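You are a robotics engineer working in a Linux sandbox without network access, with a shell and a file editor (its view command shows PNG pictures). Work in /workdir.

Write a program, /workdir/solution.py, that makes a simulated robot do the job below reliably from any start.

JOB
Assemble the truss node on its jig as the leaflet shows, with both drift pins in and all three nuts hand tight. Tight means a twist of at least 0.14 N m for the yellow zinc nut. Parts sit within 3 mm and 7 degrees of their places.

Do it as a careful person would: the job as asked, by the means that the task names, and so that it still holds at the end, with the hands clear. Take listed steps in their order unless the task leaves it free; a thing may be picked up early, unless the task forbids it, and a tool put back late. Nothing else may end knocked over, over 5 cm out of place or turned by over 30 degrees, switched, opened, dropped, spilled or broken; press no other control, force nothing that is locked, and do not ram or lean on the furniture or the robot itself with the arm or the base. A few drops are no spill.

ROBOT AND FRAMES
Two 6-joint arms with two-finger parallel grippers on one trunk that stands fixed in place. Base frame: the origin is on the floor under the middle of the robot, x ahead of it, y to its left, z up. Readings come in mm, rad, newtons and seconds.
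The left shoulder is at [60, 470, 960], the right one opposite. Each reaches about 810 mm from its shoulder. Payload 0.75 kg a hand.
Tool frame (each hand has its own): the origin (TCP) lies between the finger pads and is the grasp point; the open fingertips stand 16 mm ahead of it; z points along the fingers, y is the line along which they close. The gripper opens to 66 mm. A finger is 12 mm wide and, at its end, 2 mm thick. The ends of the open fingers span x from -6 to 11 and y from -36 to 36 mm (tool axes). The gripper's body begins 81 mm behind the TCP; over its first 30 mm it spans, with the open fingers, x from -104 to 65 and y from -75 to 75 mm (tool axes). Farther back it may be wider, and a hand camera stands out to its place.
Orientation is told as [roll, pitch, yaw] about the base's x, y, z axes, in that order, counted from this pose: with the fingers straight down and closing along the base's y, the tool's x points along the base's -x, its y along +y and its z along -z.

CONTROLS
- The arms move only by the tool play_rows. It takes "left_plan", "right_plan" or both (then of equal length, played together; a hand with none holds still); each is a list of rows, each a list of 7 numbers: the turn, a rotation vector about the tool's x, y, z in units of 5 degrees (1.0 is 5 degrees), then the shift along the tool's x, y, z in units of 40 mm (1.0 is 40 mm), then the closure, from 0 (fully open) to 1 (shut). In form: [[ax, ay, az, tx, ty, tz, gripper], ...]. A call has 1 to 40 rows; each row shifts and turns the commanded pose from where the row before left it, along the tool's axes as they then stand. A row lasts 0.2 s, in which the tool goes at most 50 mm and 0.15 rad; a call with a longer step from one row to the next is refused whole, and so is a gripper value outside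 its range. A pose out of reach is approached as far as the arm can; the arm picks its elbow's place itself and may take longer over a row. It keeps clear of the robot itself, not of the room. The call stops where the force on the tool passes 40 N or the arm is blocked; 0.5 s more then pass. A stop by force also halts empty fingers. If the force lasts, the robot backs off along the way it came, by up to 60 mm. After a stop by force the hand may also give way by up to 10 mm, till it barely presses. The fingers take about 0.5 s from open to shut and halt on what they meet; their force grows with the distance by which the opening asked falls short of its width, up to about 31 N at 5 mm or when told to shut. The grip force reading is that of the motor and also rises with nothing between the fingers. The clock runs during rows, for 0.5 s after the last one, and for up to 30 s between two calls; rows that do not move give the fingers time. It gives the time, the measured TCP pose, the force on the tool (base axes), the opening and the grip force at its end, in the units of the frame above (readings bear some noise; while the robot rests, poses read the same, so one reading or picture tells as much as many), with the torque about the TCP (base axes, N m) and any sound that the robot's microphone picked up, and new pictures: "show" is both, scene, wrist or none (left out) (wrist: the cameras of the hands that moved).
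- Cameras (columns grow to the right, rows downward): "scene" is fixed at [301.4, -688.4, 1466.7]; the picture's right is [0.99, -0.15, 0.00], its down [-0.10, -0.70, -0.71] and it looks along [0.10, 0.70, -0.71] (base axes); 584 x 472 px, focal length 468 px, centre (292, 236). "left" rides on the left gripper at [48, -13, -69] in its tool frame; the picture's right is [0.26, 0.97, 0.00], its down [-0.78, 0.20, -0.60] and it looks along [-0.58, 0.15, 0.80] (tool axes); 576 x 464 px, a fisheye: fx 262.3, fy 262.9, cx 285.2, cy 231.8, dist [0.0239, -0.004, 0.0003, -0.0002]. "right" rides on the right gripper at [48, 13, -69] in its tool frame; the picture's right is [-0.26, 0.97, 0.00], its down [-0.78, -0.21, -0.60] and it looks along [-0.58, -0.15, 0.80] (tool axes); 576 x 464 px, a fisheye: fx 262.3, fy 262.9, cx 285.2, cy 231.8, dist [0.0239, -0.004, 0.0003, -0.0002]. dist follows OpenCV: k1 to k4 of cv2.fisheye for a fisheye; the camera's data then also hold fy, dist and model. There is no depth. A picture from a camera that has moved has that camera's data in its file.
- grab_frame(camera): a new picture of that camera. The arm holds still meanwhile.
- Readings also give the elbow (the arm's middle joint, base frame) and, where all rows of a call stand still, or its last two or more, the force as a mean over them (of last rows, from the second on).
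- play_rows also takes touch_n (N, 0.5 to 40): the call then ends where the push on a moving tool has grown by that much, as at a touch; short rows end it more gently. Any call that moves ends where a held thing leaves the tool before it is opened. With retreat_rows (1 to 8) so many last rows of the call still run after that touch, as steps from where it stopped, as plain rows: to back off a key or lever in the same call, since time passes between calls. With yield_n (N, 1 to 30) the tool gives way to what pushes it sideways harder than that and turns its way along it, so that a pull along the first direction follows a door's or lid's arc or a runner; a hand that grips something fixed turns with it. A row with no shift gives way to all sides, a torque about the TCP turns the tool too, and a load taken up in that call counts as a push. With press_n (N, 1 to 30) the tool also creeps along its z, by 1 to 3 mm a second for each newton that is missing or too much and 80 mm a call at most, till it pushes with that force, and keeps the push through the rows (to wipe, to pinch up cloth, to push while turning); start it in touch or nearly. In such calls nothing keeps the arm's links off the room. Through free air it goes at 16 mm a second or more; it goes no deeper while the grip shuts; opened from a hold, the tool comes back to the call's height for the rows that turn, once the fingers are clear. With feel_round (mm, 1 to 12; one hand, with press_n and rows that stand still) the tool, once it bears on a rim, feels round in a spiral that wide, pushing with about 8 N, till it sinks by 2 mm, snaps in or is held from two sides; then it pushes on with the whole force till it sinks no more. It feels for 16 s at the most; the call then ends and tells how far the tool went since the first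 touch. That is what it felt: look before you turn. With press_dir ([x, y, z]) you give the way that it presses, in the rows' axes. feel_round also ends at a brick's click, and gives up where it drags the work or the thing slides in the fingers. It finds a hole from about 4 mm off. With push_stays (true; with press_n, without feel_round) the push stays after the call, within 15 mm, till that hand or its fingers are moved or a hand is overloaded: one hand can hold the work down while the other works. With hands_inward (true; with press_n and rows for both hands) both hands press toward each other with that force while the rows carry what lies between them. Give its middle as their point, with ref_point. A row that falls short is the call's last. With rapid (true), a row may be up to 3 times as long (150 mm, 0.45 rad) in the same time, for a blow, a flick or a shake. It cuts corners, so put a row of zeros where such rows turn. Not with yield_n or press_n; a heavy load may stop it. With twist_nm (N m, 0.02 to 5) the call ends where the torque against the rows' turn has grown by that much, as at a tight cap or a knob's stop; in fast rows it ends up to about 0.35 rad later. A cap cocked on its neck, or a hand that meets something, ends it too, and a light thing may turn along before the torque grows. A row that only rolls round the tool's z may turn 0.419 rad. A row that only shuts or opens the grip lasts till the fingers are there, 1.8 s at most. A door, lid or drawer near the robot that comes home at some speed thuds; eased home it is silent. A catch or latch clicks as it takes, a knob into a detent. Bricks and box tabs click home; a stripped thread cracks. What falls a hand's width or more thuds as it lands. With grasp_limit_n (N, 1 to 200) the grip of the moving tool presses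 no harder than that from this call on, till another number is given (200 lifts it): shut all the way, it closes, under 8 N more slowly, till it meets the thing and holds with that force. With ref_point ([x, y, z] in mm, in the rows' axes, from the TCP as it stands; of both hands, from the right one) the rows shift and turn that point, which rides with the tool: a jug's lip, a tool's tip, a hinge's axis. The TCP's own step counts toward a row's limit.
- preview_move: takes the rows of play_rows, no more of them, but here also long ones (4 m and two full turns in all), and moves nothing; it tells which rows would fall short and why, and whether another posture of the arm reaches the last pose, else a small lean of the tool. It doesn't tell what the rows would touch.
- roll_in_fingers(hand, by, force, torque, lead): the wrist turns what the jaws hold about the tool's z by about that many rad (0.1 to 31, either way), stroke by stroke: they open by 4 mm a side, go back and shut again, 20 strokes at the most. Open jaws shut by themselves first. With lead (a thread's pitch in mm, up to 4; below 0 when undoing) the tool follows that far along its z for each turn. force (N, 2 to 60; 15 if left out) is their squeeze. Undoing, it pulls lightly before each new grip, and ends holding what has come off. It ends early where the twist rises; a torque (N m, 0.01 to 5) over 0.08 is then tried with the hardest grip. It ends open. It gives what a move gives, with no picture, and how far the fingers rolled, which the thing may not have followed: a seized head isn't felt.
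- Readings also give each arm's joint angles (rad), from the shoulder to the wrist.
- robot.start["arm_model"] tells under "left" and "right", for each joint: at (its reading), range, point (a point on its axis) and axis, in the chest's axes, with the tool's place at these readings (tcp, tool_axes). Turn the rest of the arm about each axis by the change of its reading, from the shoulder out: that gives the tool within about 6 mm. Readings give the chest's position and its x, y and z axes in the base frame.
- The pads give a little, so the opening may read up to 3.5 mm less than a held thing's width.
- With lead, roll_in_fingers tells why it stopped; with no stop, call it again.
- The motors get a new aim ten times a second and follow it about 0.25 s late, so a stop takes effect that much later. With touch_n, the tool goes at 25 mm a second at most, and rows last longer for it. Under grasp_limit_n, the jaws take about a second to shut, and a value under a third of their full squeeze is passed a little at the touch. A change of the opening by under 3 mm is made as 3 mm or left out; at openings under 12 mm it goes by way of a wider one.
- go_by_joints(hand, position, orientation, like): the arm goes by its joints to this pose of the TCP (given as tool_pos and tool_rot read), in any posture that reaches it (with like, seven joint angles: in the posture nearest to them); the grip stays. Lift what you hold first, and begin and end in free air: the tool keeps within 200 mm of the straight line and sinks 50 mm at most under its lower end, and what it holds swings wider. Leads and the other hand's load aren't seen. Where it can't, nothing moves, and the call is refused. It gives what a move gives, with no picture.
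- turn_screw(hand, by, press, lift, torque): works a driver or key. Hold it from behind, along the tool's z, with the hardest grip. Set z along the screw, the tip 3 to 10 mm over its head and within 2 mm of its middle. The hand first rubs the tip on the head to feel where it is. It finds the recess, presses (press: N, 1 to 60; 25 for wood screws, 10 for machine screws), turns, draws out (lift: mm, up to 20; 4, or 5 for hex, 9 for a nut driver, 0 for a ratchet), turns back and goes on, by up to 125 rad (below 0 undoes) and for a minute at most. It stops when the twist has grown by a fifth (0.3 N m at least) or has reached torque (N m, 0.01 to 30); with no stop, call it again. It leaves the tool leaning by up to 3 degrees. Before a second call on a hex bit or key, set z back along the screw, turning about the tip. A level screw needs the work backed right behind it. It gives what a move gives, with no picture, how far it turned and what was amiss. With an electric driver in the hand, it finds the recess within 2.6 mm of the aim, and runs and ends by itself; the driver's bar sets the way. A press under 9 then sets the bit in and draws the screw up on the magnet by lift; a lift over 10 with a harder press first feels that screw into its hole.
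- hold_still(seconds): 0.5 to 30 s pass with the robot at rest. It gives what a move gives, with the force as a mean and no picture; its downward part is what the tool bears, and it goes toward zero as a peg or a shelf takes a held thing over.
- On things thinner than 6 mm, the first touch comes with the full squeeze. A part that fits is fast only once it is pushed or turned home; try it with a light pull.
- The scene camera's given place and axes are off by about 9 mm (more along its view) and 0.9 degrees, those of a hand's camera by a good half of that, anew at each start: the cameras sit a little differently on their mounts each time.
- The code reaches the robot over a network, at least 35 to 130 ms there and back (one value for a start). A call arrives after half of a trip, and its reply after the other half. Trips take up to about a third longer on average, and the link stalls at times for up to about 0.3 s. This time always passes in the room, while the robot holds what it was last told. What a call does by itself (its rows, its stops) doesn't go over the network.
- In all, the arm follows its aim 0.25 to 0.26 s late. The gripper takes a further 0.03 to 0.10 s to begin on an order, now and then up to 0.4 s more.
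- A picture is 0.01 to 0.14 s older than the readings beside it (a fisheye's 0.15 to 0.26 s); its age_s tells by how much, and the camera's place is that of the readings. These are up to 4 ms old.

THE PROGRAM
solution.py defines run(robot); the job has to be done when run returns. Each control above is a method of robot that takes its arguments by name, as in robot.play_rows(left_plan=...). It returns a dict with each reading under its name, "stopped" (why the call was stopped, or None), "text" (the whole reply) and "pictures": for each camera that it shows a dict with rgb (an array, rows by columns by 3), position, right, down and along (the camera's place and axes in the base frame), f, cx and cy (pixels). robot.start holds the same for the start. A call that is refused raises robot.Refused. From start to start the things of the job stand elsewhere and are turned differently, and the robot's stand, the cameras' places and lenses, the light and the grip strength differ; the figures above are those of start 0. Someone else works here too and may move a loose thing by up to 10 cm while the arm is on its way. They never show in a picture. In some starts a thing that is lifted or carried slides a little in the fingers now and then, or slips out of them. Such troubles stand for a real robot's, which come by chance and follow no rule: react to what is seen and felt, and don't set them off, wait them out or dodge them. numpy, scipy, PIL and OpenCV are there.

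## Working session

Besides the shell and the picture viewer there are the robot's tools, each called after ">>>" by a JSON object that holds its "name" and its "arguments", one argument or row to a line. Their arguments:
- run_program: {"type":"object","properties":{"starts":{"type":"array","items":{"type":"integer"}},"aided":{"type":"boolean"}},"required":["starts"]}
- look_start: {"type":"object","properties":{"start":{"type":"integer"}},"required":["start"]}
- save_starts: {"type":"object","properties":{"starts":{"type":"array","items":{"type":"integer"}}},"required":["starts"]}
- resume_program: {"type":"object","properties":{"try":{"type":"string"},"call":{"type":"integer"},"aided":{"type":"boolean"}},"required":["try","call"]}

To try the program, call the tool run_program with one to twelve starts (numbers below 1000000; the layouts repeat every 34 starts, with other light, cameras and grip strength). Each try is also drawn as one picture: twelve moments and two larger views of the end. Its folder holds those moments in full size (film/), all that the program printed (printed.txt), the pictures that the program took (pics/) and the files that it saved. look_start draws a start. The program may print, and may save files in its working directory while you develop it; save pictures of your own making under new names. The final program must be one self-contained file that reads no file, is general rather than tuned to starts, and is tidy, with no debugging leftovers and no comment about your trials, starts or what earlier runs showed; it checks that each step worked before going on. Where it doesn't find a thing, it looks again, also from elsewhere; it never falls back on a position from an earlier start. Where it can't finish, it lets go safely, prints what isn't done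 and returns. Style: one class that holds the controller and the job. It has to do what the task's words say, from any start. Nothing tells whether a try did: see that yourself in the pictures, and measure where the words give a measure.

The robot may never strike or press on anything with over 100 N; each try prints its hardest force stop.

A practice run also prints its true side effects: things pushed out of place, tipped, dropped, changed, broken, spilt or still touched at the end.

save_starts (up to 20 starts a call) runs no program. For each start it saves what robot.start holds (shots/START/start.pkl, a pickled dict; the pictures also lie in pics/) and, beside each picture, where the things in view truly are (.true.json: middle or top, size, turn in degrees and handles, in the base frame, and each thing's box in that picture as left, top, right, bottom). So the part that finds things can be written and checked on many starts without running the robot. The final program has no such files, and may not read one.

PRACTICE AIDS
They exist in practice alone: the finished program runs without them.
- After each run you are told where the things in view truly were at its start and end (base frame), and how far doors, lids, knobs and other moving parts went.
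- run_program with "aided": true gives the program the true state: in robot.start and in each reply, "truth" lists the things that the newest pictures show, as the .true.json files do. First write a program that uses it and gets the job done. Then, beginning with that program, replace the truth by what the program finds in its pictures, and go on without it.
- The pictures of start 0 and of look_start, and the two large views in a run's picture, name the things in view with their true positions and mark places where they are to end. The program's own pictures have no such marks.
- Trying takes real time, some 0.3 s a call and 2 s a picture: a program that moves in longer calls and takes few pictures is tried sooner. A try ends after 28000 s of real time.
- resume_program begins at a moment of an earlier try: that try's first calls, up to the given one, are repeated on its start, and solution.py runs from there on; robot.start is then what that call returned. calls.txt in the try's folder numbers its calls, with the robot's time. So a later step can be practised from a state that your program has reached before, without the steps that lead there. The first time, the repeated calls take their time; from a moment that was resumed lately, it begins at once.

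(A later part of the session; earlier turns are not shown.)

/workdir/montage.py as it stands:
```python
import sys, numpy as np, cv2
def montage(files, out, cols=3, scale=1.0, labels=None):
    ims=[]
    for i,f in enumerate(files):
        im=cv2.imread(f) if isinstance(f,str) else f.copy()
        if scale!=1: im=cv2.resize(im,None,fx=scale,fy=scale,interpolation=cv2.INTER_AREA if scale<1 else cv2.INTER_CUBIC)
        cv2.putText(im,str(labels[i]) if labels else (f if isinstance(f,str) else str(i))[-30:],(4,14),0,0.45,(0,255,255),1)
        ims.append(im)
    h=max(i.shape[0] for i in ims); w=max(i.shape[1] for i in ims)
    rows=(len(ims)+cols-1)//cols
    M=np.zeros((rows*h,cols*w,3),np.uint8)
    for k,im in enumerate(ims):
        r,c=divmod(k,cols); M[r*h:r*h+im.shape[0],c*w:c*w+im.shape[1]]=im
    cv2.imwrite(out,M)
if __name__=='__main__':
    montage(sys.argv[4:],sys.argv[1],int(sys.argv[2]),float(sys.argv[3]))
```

View /workdir/tmp/m2.png

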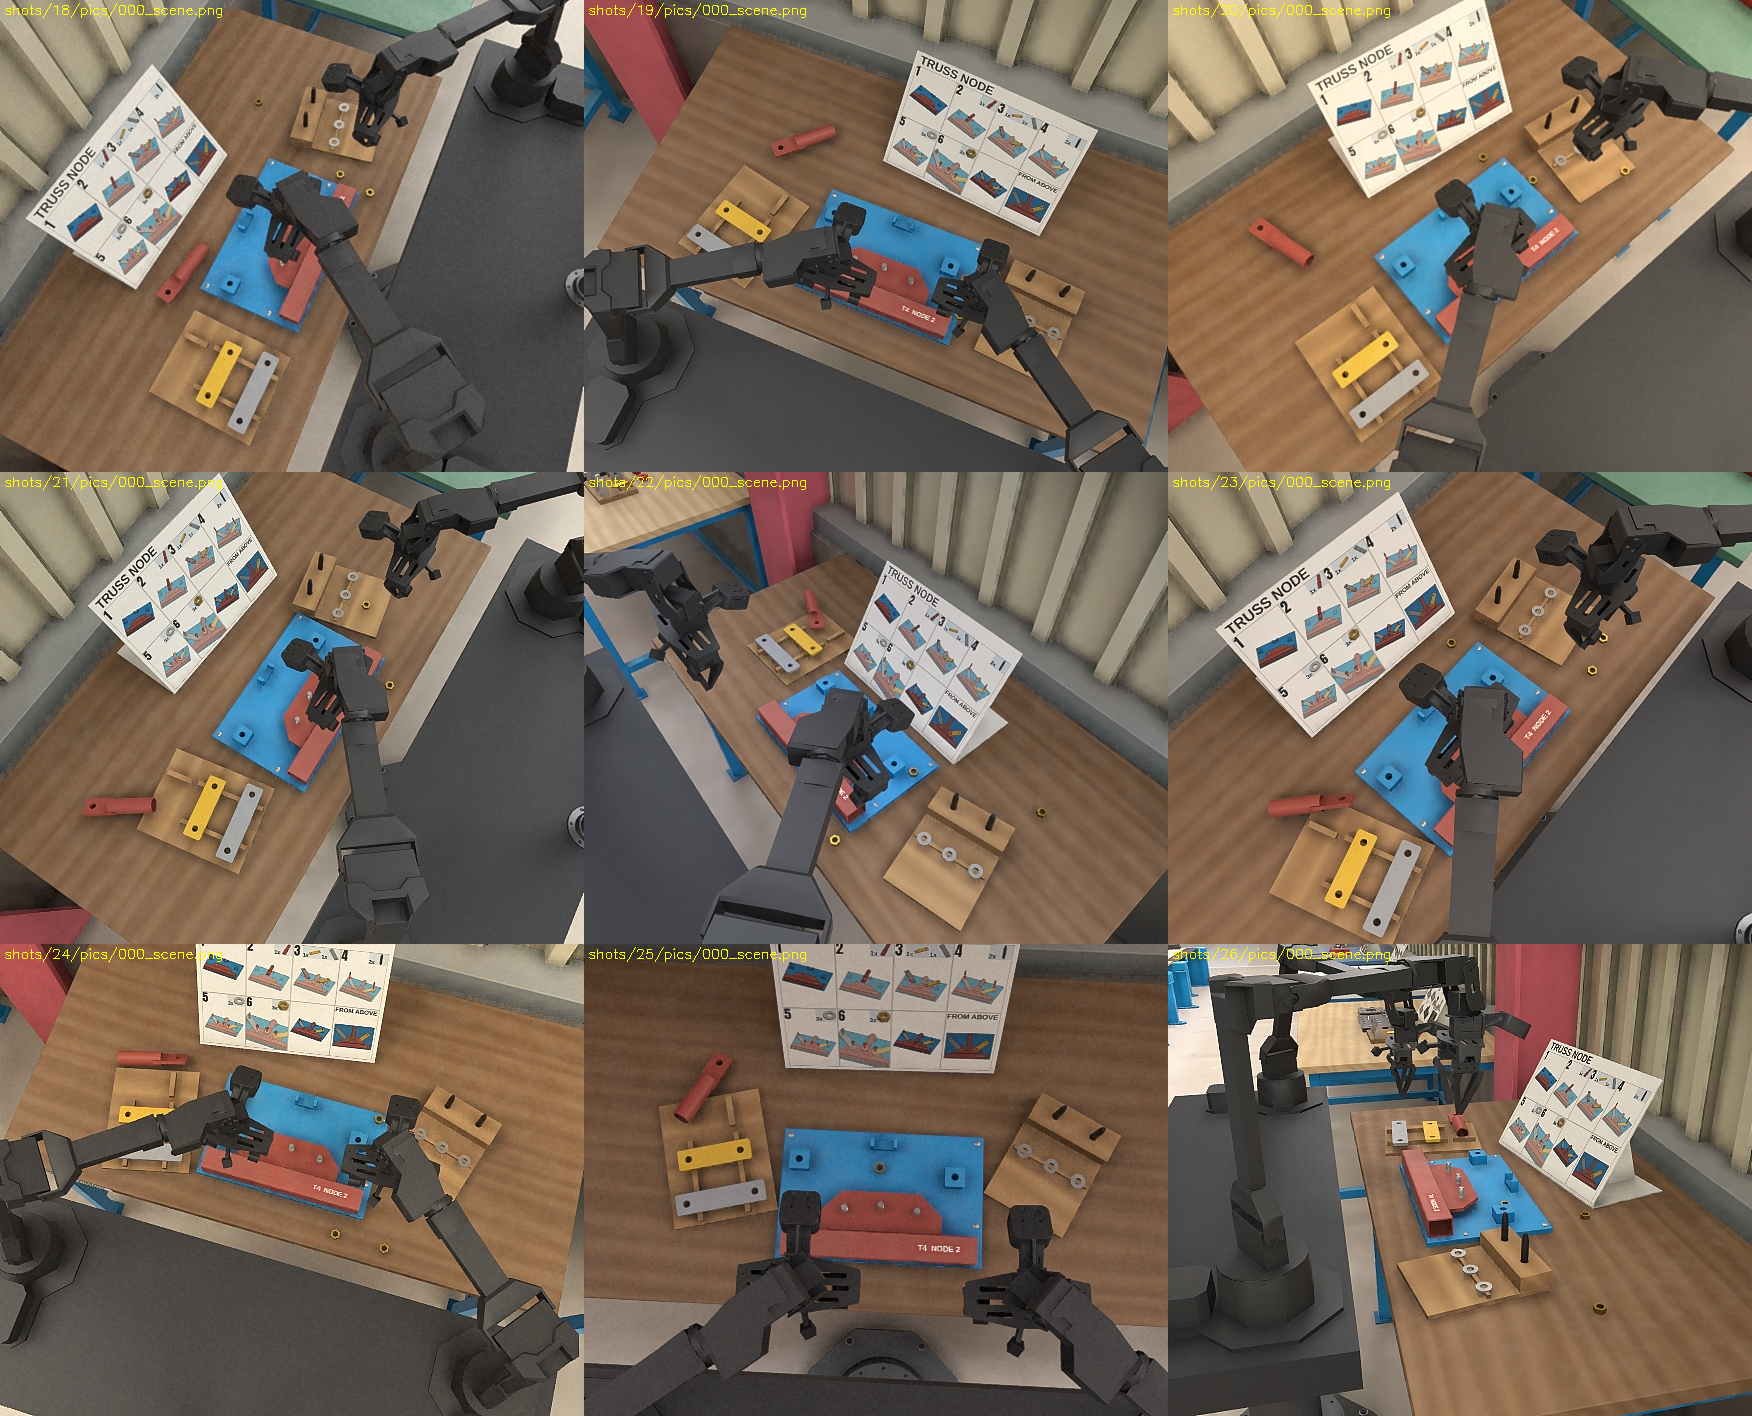

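View /workdir/tmp/m3.png

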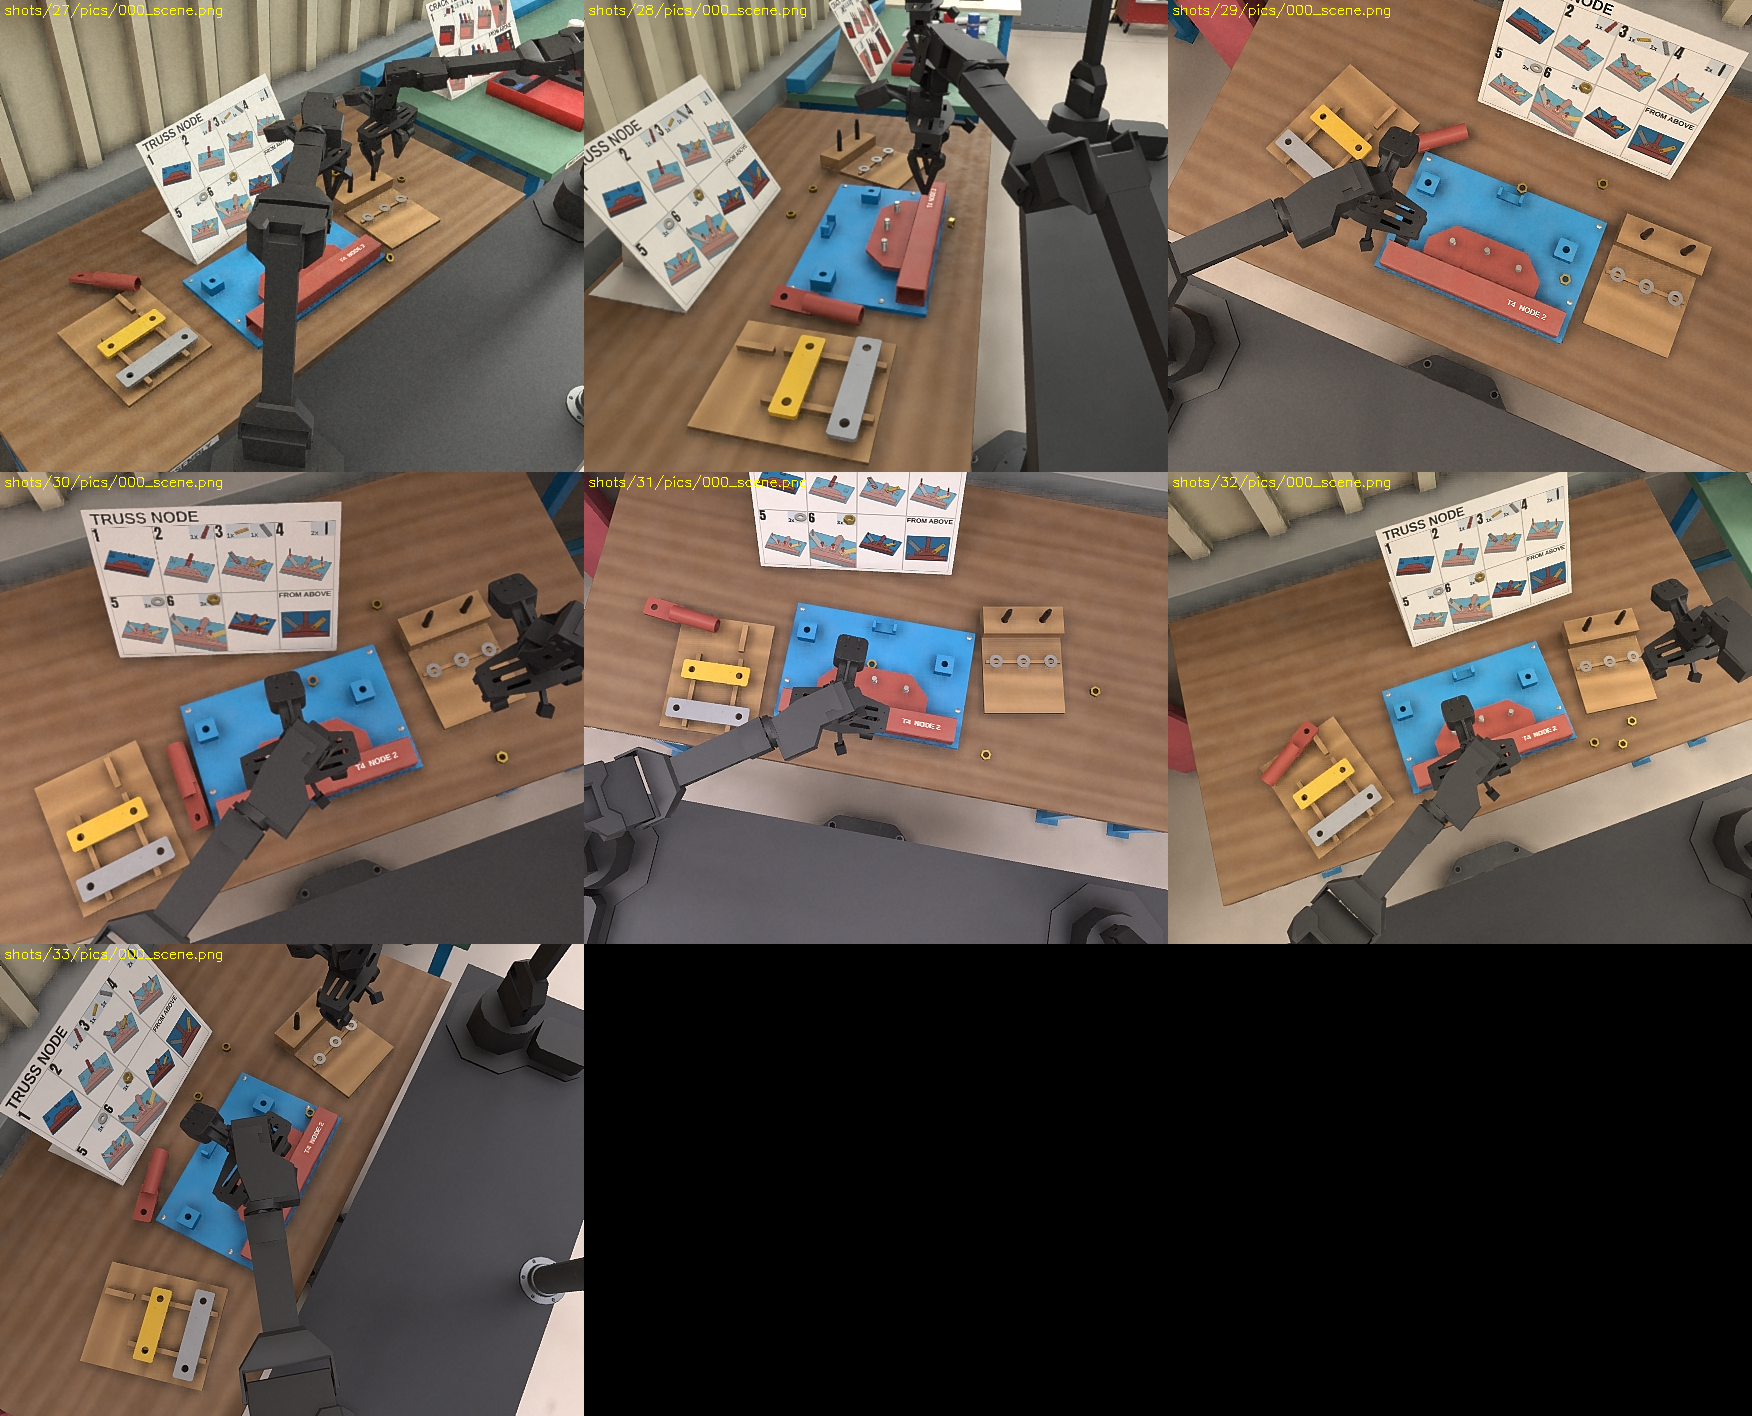

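```bash
cd /workdir; cat > base.py <<'E'
import pickle, time
import numpy as np
from scipy.spatial.transform import Rotation as Rot
R0 = np.diag([-1.0, 1.0, -1.0])
def rpy(r, p, y): return Rot.from_euler('xyz', [r, p, y]).as_matrix() @ R0
class X:
    def __init__(s, robot):
        s.r = robot; s.last = robot.start; s.log = [('start', {}, robot.start)]; s.grip = {'left': 0, 'right': 0}
    def call(s, name, **k):
        o = getattr(s.r, name)(**k)
        s.log.append((name, k, o))
        if 'left_tool_pos' in o: s.last = o
        return o
    def pose(s, h): return np.array(s.last[h + '_tool_pos']), rpy(*s.last[h + '_tool_rot'])
    def rows(s, h, p, R, step=30, grip=None, frm=None):
        p0, Ra = frm or s.pose(h)
        if grip is not None: s.grip[h] = grip
        rv = Rot.from_matrix(Ra.T @ R).as_rotvec()
        n = int(max(1, np.ceil(np.linalg.norm(p - p0) / step), np.ceil(np.linalg.norm(rv) / 0.12)))
        out = []; Rc = Ra
        for i in range(n):
            out.append(list(rv / n / np.radians(5)) + list(Rc.T @ (p - p0) / n / 40) + [s.grip[h]])
            Rc = Rc @ Rot.from_rotvec(rv / n).as_matrix()
        return out
    def move(s, h, p, R, step=30, grip=None, **k):
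        p = np.array(p, float)
        o = s.call('play_rows', **{h + '_plan': s.rows(h, p, R, step, grip)}, **k)
        q, Q = s.pose(h)
        print(h, 'to', p.round(1), 'err', (q - p).round(1), np.degrees(Rot.from_matrix(Q @ R.T).as_rotvec()).round(2), 'F', o[h + '_contact_force'], o['stopped'], 't', o['t'])
        return o
    def look(s, h): return s.call('grab_frame', camera=h)
    def save(s): pickle.dump(s.log, open('log.pkl', 'wb'))
E
cat base.py > solution.py; cat >> solution.py <<'E'
def run(robot):
    x = X(robot)
    print(robot.start.keys()); print(robot.start.get('truth'))
    x.move('right', [330, -330, 1000], rpy(0, 0, 0))
    o = x.move('left', [450, 60, 950], rpy(0, 0, 0)); print(o['text']); print(o.keys())
    o = x.look('left'); print(o['text']); print(o.keys())
    z = [[0,0,0,0,0,0,0]]*2
    for i in range(3):
        o = x.call('play_rows', left_plan=z); print(o['left_tool_pos'], o['left_tool_rot'])
    for p, a in [([560, 30, 960], -0.3), ([620, 80, 900], -0.3), ([620, -30, 900], -0.3), ([590, -60, 830], -0.3), ([590, 60, 830], -0.3)]:
        x.move('left', p, rpy(0, a, 0)); x.look('left')
    for p, a, y in [([450, 30, 900], 0.4, 0), ([450, 30, 840], 0, 0), ([450, 130, 840], 0, 0), ([450, -70, 840], 0, 0), ([450, 30, 840], 0, -1.0), ([450, 30, 840], 0, 1.0)]:
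        x.move('left', p, rpy(0, a, y)); x.look('left')
    x.move('left', [450, 260, 900], rpy(0, 0, 0))
    x.move('left', [624, 260, 820], rpy(0, 0, 0)); x.look('left')
    x.move('left', [400, 340, 830], rpy(0, 0, 0)); x.look('left')
    x.move('right', [400, -330, 880], rpy(0, 0, 0)); x.look('right')
    x.move('right', [388, -327, 800], rpy(0, 0, 0)); x.look('right')
    x.look('scene')
    x.save()
E
```

```text
(no output)
```

>>> {"name": "run_program", "arguments": {
  "starts": [0],
  "aided": true
}}

```text
start 0: the program ran to its end; ended at 35 s after 38 calls; force stops 0; side effects: none; picture: runs/004_start0/film.png
truly, at the start (base frame, mm): long flat brace middle [318.0, 353.0, 765.0], turned -98.0 degrees; short flat brace middle [402.0, 341.0, 765.0], turned -98.0 degrees; tube strut middle [624.0, 260.0, 757.0], turned 4.0 degrees; drift pin middle [476.0, -295.0, 792.0], turned -95.0 degrees; drift pin middle [469.0, -374.0, 792.0], turned -95.0 degrees; large washer middle [393.0, -269.0, 759.0], turned -95.0 degrees; large washer middle [388.0, -327.0, 759.0], turned -95.0 degrees; large washer middle [383.0, -384.0, 759.0], turned -95.0 degrees; yellow zinc nut middle [495.0, -41.0, 757.0], turned -89.0 degrees; yellow zinc nut middle [626.0, -175.0, 745.0], turned -173.0 degrees; yellow zinc nut middle [529.0, -93.0, 757.0], turned 176.0 degrees; brace rest middle [402.0, 341.0, 750.0], turned -98.0 degrees; fixings holder middle [390.0, -327.0, 760.0], turned -95.0 degrees
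truly, at the end (base frame, mm): long flat brace middle [318.0, 353.0, 765.0], turned -98.0 degrees; short flat brace middle [402.0, 341.0, 765.0], turned -98.0 degrees; tube strut middle [624.0, 260.0, 757.0], turned 4.0 degrees; drift pin middle [476.0, -295.0, 792.0], turned -95.0 degrees; drift pin middle [469.0, -374.0, 792.0], turned -95.0 degrees; large washer middle [393.0, -269.0, 759.0], turned -95.0 degrees; large washer middle [388.0, -327.0, 759.0], turned -95.0 degrees; large washer middle [383.0, -384.0, 759.0], turned -95.0 degrees; yellow zinc nut middle [495.0, -41.0, 757.0], turned -89.0 degrees; yellow zinc nut middle [626.0, -175.0, 745.0], turned -173.0 degrees; yellow zinc nut middle [529.0, -93.0, 757.0], turned 176.0 degrees; fixings holder middle [390.0, -327.0, 760.0], turned -95.0 degrees; brace rest middle [402.0, 341.0, 750.0], turned -98.0 degrees
e: 0.0
right_joint angles: [0.478, -0.154, 0.0, 1.955, 0.005, 1.347, 0.478]
right_elbow: [70.9, -464.1, 1266.1]
left joints allow a turn about the tool's z of: [3.84, -2.094]
chest position: [0.0, 0.0, 960.0]
chest axes: [[1.0, 0.0, 0.0], [0.0, 1.0, 0.0], [0.0, 0.0, 1.0]]
dict_keys(['stopped', 'text', 't', 'left_tool_pos', 'left_tool_rot', 'left_contact_force', 'left_ft_torque', 'left_width', 'left_gripper_force', 'left_joint angles', 'left_elbow', 'right_tool_pos', 'right_tool_rot', 'right_contact_force', 'right_ft_torque', 'right_width', 'right_gripper_force', 'right_joint angles', 'right_elbow', "left joints allow a turn about the tool's z of", 'chest position', 'chest axes', 'truth', 'pictures'])
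taken
dict_keys(['stopped', 'text', 'taken', 'truth', 'pictures'])
[449.7, 60.7, 951.0] [-0.004, 0.0, 0.004]
[449.7, 60.7, 951.0] [-0.004, 0.0, 0.004]
[449.8, 60.7, 950.9] [-0.004, 0.0, 0.004]
left to [560.  30. 960.] err [-94.1  23.9  -7.3] [-0.17 14.5  -0.03] F [-3.6, 3.9, 0.7] None t 8.2
left to [620.  80. 900.] err [-145.6  -22.8   48.2] [-0.28 13.75 -0.05] F [-2.4, 2.5, 0.5] None t 9.1
left to [620. -30. 900.] err [-145.1   86.9   48.5] [-0.4  13.69 -0.02] F [-1.6, 1.1, 1.1] None t 10.0
left to [590. -60. 830.] err [-113.   116.5  117.1] [-0.41 13.18  0.04] F [-0.4, 0.7, 1.2] None t 10.9
left to [590.  60. 830.] err [-90.6  -1.2  88.5] [-1.00e-02  1.06e+01  1.10e-01] F [-1.3, 1.2, 1.4] None t 12.0
left to [450.  30. 900.] err [48.3 27.7 18.2] [ -0.29 -29.22   0.04] F [-0.5, 0.2, 1.5] None t 13.0
left to [450.  30. 840.] err [ 0.4  3.7 -6.5] [ 0.8   0.4  -0.29] F [5.7, -6.1, 0.0] None t 14.5
left to [450. 130. 840.] err [-0.3 -0.6 -6.5] [0.28 0.8  0.28] F [7.1, -4.9, -1.1] None t 16.2
left to [450. -70. 840.] err [-2.5 78.9  8.9] [-0.69 -0.63 -0.12] F [-1.2, 1.4, 1.6] None t 17.9
left to [450.  30. 840.] err [ -2.5   0.2 -15.5] [1.16 0.95 0.4 ] F [8.4, -11.8, -2.2] None t 20.5
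left to [450.  30. 840.] err [ 0.5  0.7 -0.6] [-0.4  -0.08 -0.57] F [3.7, -4.9, -2.5] None t 24.6
left to [450. 260. 900.] err [-1.3  0.6  5.3] [-0.92  0.11  0.69] F [7.0, -2.5, -1.0] None t 27.1
left to [624. 260. 820.] err [ 1.7 -4.7 10.6] [-0.8  -0.92 -0.01] F [-5.0, 2.6, 1.3] None t 29.3
left to [400. 340. 830.] err [ 1.5  1.  -5. ] [ 0.29  0.46 -0.4 ] F [4.9, -1.5, -1.8] None t 31.9
right to [ 400. -330.  880.] err [-2.3  0.2  4. ] [ 0.17  0.4  -0.  ] F [-3.5, -2.2, 0.2] None t 33.6
right to [ 388. -327.  800.] err [8.1 2.3 3.9] [ 0.51 -0.8  -0.11] F [2.1, 0.9, 1.6] None t 35.0
```

```bash
cd /workdir; ls runs/004_start0 runs/004_start0/pics | head -80 | tr '\n' ' '; head -c 1500 runs/004_start0/calls.txt; python3 - <<'E'
import pickle
L=pickle.load(open('runs/004_start0/log.pkl','rb'))
print([t['name'] for t in L[0][2]['truth']])
print(L[7][2]['text'])
print(L[3][2]['truth'][:2], L[3][2]['pictures'].keys(), L[3][2]['taken'])
E
```

```text
runs/004_start0: calls.txt film film.png log.pkl pics printed.txt solution.py  runs/004_start0/pics: 000_left.json 000_left.png 000_right.json 000_right.png 000_scene.json 000_scene.png 003_left.json 003_left.png 009_left.json 009_left.png 011_left.json 011_left.png 013_left.json 013_left.png 016_left.json 016_left.png 018_left.json 018_left.png 020_left.json 020_left.png 022_left.json 022_left.png 025_left.json 025_left.png 027_left.json 027_left.png 029_left.json 029_left.png 032_left.json 032_left.png 035_left.json 035_left.png 038_left.json 038_left.png 040_right.json 040_right.png 042_right.json 042_right.png 043_scene.json 043_scene.png 1 2.2 s play_rows
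2 4.2 s play_rows
3 4.3 s grab_frame
4 5.3 s play_rows
5 6.3 s play_rows
6 7.3 s play_rows
7 8.2 s play_rows
8 8.3 s grab_frame
9 9.1 s play_rows
10 9.2 s grab_frame
11 10.0 s play_rows
12 10.1 s grab_frame
13 10.9 s play_rows
14 11.0 s grab_frame
15 12.0 s play_rows
16 12.1 s grab_frame
17 13.0 s play_rows
18 13.1 s grab_frame
19 14.5 s play_rows
20 14.8 s grab_frame
21 16.2 s play_rows
22 16.3 s grab_frame
23 17.9 s play_rows
24 18.1 s grab_frame
25 20.5 s play_rows
26 20.6 s grab_frame
27 24.6 s play_rows
28 24.7 s grab_frame
29 27.1 s play_rows
30 29.3 s play_rows
31 29.4 s grab_frame
32 31.9 s play_rows
33 32.0 s grab_frame
34 33.6 s play_rows
35 33.8 s grab_frame
36 35.0 s play_rows
37 35.1 s grab_frame
38 35.2 s grab_frame
['long flat brace', 'short flat brace', 'tube strut', 'drift pin', 'drift pin', 'large washer', 'large washer', 'large washer', 'yellow zinc nut', 'yellow zinc nut', 'yellow zinc nut', 'brace rest', 'fixings holder']
t: 8.2
left_tool_pos: [465.9, 53.9, 952.7]
left_tool_rot: [-0.003, -0.047, 0.0]
left_contact_force: [-3.6, 3.9, 0.7]
left_ft_torque: [-0.14, -0.09, -0.03]
left_width: 66.1
left_gripper_force: 0.1
left_joint angles: [0.808, 1.021, 0.0, 0.26, -0.033, 1.826, 0.799]
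left_elbow: [257.8, 262.1, 1066.0]
left hand out of reach, approached as far as the arm can: row 1 (row 1: the arm is stretched; short by 11.0 mm and 0.017 rad)
right_tool_pos: [329.2, -329.6, 997.5]
right_tool_rot: [0.002, 0.007, -0.002]
right_contact_force: [4.2, 1.7, 0.1]
right_ft_torque: [-0.06, 0.05, 0.01]
right_width: 66.1
right_gripper_force: 0.1
right_joint angles: [0.478, -0.155, 0.0, 1.957, 0.005, 1.346, 0.478]
right_elbow: [70.9, -464.1, 1266.1]
left joints allow a turn about the tool's z of: [3.84, -2.269]
chest position: [0.0, 0.0, 960.0]
chest axes: [[1.0, 0.0, 0.0], [0.0, 1.0, 0.0], [0.0, 0.0, 1.0]]
[{'name': 'long flat brace', 'centre': [318.0, 353.0, 765.0], 'size': [170.0, 40.0, 8.0], 'yaw': -98.0, 'tilt': 0, 'foot_top_z': [761.0, 769.0]}, {'name': 'short flat brace', 'centre': [402.0, 341.0, 765.0], 'size': [140.0, 40.0, 8.0], 'yaw': -98.0, 'tilt': 0, 'foot_top_z': [761.0, 769.0]}] dict_keys(['left']) 
```

View /workdir/runs/004_start0/film.png

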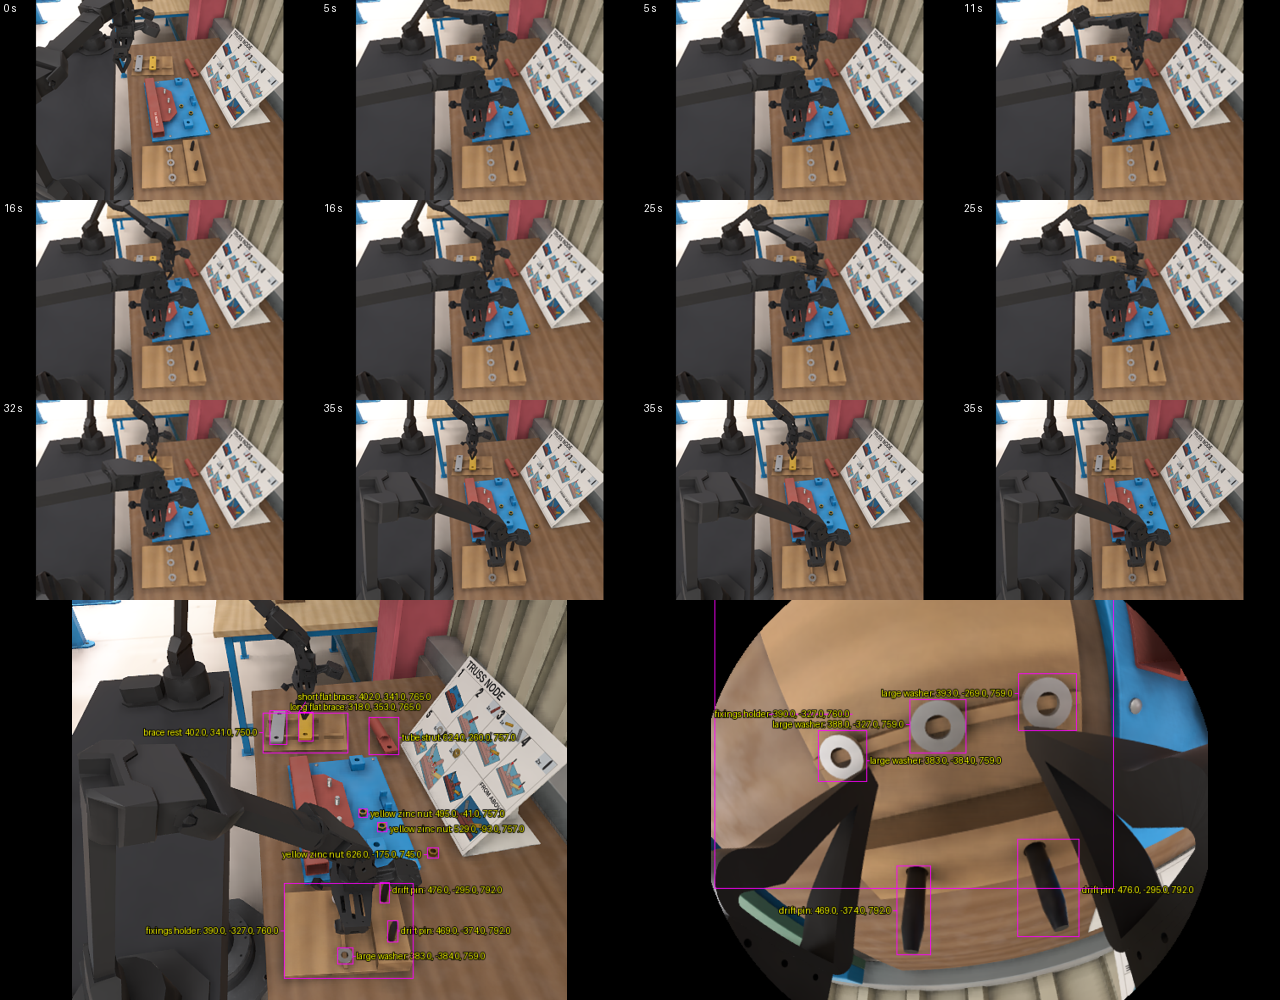

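```bash
cd /workdir; P=runs/004_start0/pics; python3 montage.py tmp/a.png 3 1 $P/016_left.png $P/020_left.png $P/022_left.png $P/025_left.png $P/027_left.png $P/029_left.png $P/032_left.png $P/035_left.png $P/038_left.png
```

```text
(no output)
```

View /workdir/tmp/a.png

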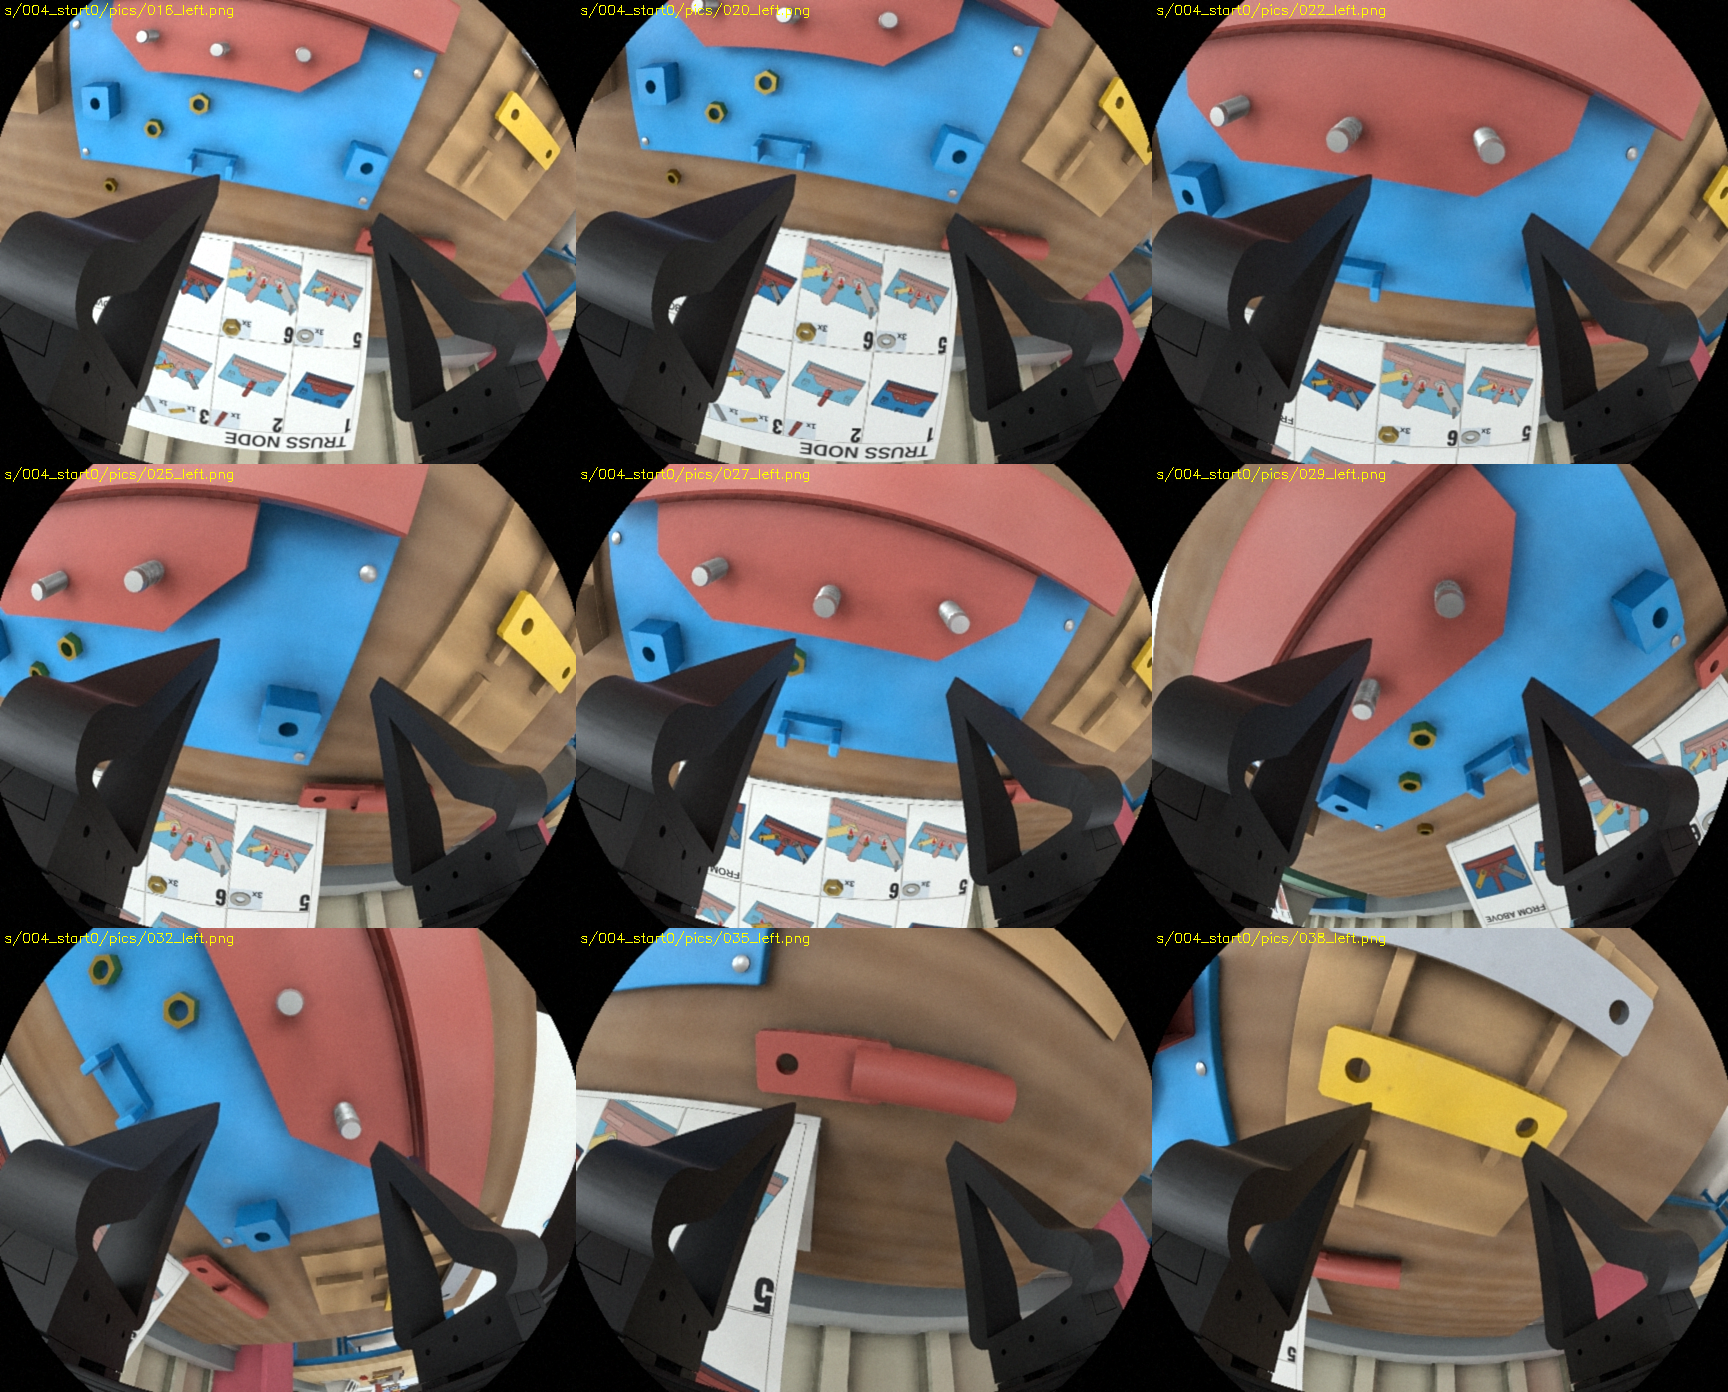

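```bash
cd /workdir; cat > tmp/j.py <<'E'
import pickle, numpy as np, cv2
def back(c,u,v,z):
    d=np.array(c['right'])*(u-c['cx'])/c['f']+np.array(c['down'])*(v-c['cy'])/c['f']+np.array(c['along'])
    return c['position']+d*(z-c['position'][2])/d[2]
c=pickle.load(open('shots/0/start.pkl','rb'))['pictures']['scene']
for u,v in [(388,170),(463,302)]: print(back(c,u,v,740).round())
from montage import montage
ims=[]
for s in range(34):
    c=pickle.load(open(f'shots/{s}/start.pkl','rb'))['pictures']['scene']
    X,Y=np.meshgrid(np.arange(700,250,-2.0),np.arange(400,-400,-2.0),indexing='ij')
    P=np.stack([X,Y,X*0+765],-1)-c['position']
    w=P@c['along']; u=P@c['right']/w*c['f']+c['cx']; v=P@c['down']/w*c['f']+c['cy']
    im=cv2.remap(c['rgb'][...,::-1],u.astype('f4'),v.astype('f4'),cv2.INTER_LINEAR)
    for y in (470,-470): cv2.circle(im,(int((400-y)/2),int((700-60)/2)),298,(0,255,0),1)
    ims.append(im)
montage(ims,'tmp/a.png',5,1,list(range(34)))
E
PYTHONPATH=. python3 tmp/j.py
```

```text
Traceback (most recent call last):
  File "/workdir/tmp/j.py", line 1, in <module>
    import pickle, numpy as np, cv2
ModuleNotFoundError: No module named 'cv2'
```

View /workdir/tmp/a.png

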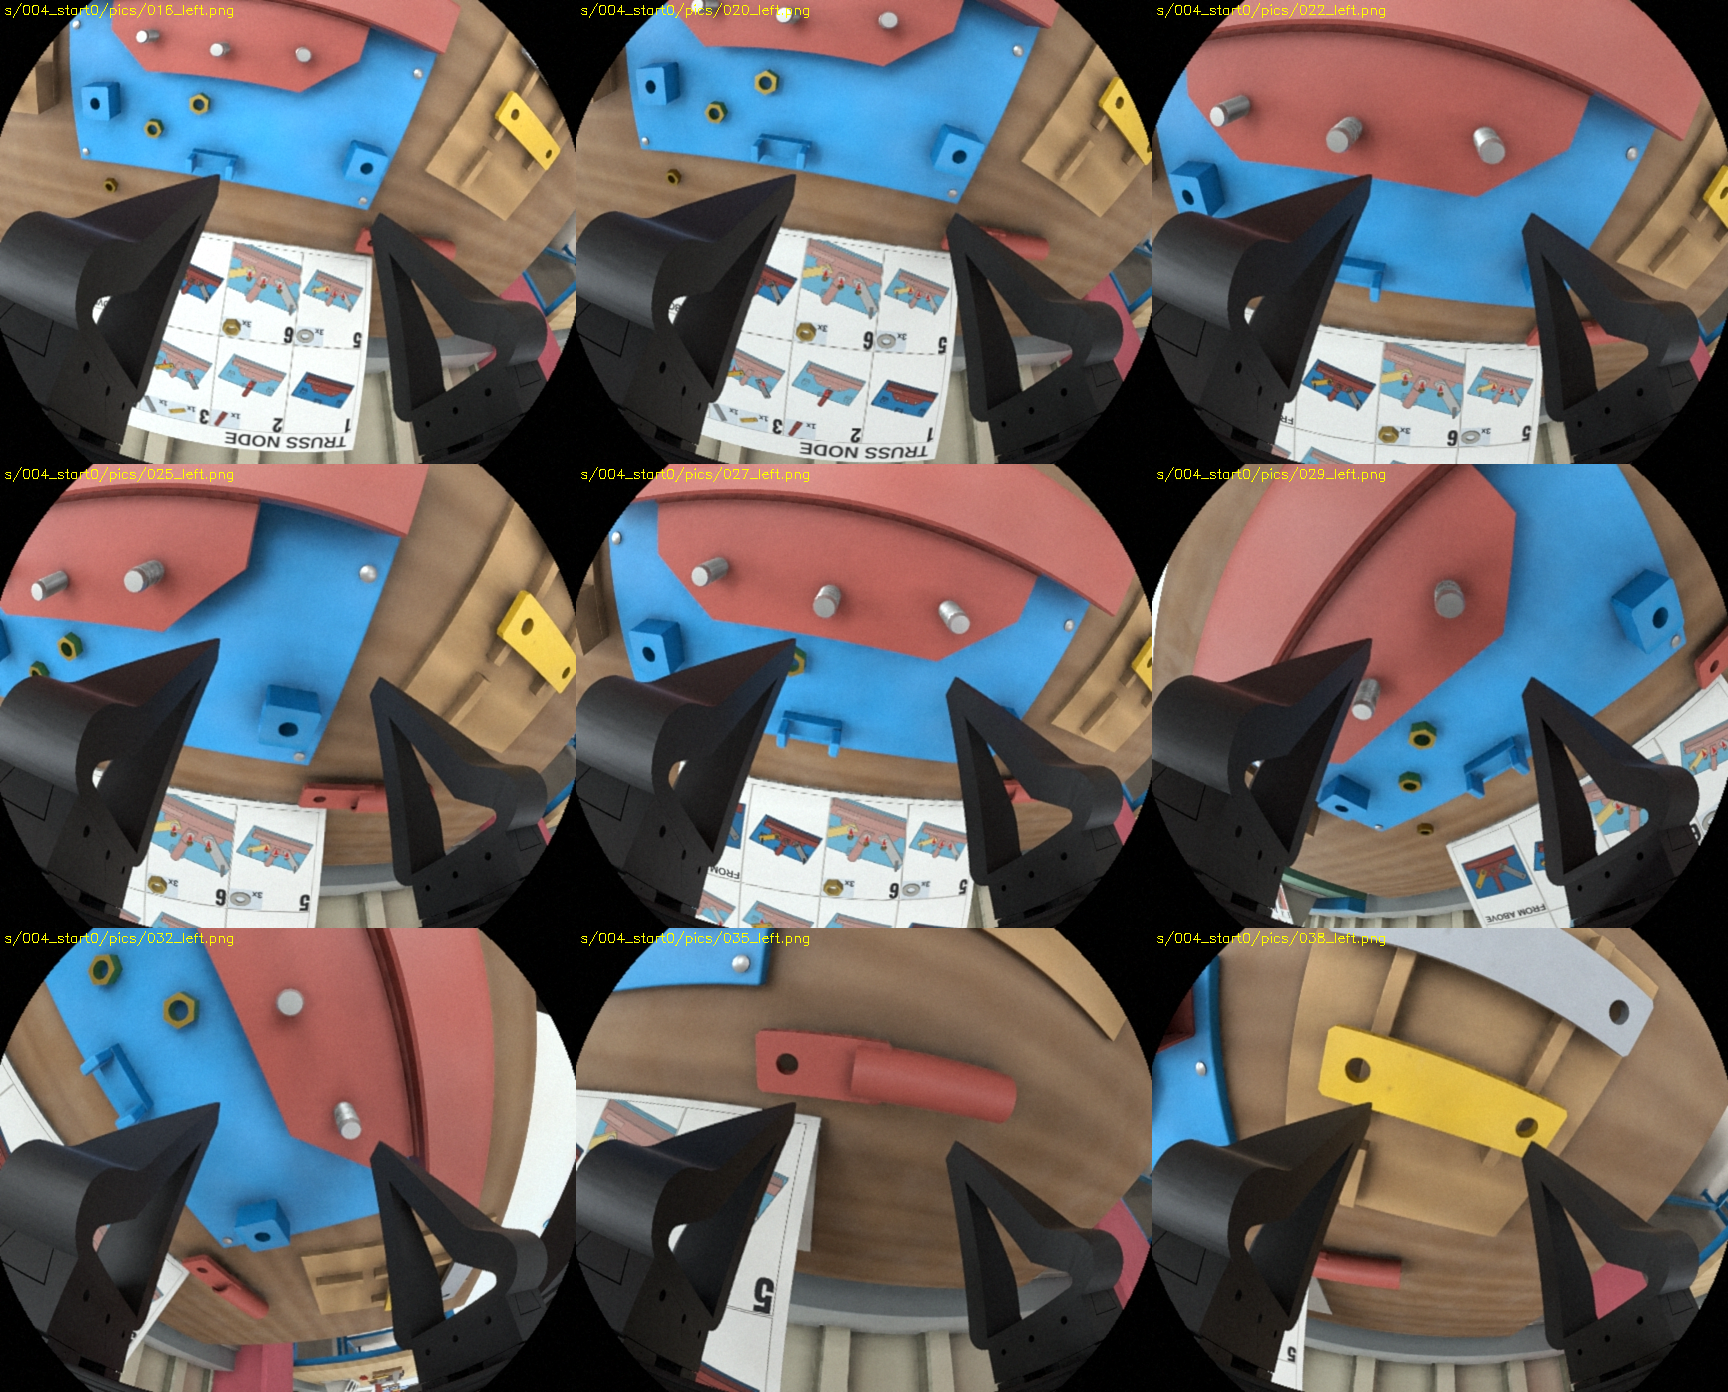

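```bash
cd /workdir; echo $PYTHONPATH; python3 - < tmp/j.py
```

```text
[686. 229. 740.]
[ 707. -196.  740.]
```

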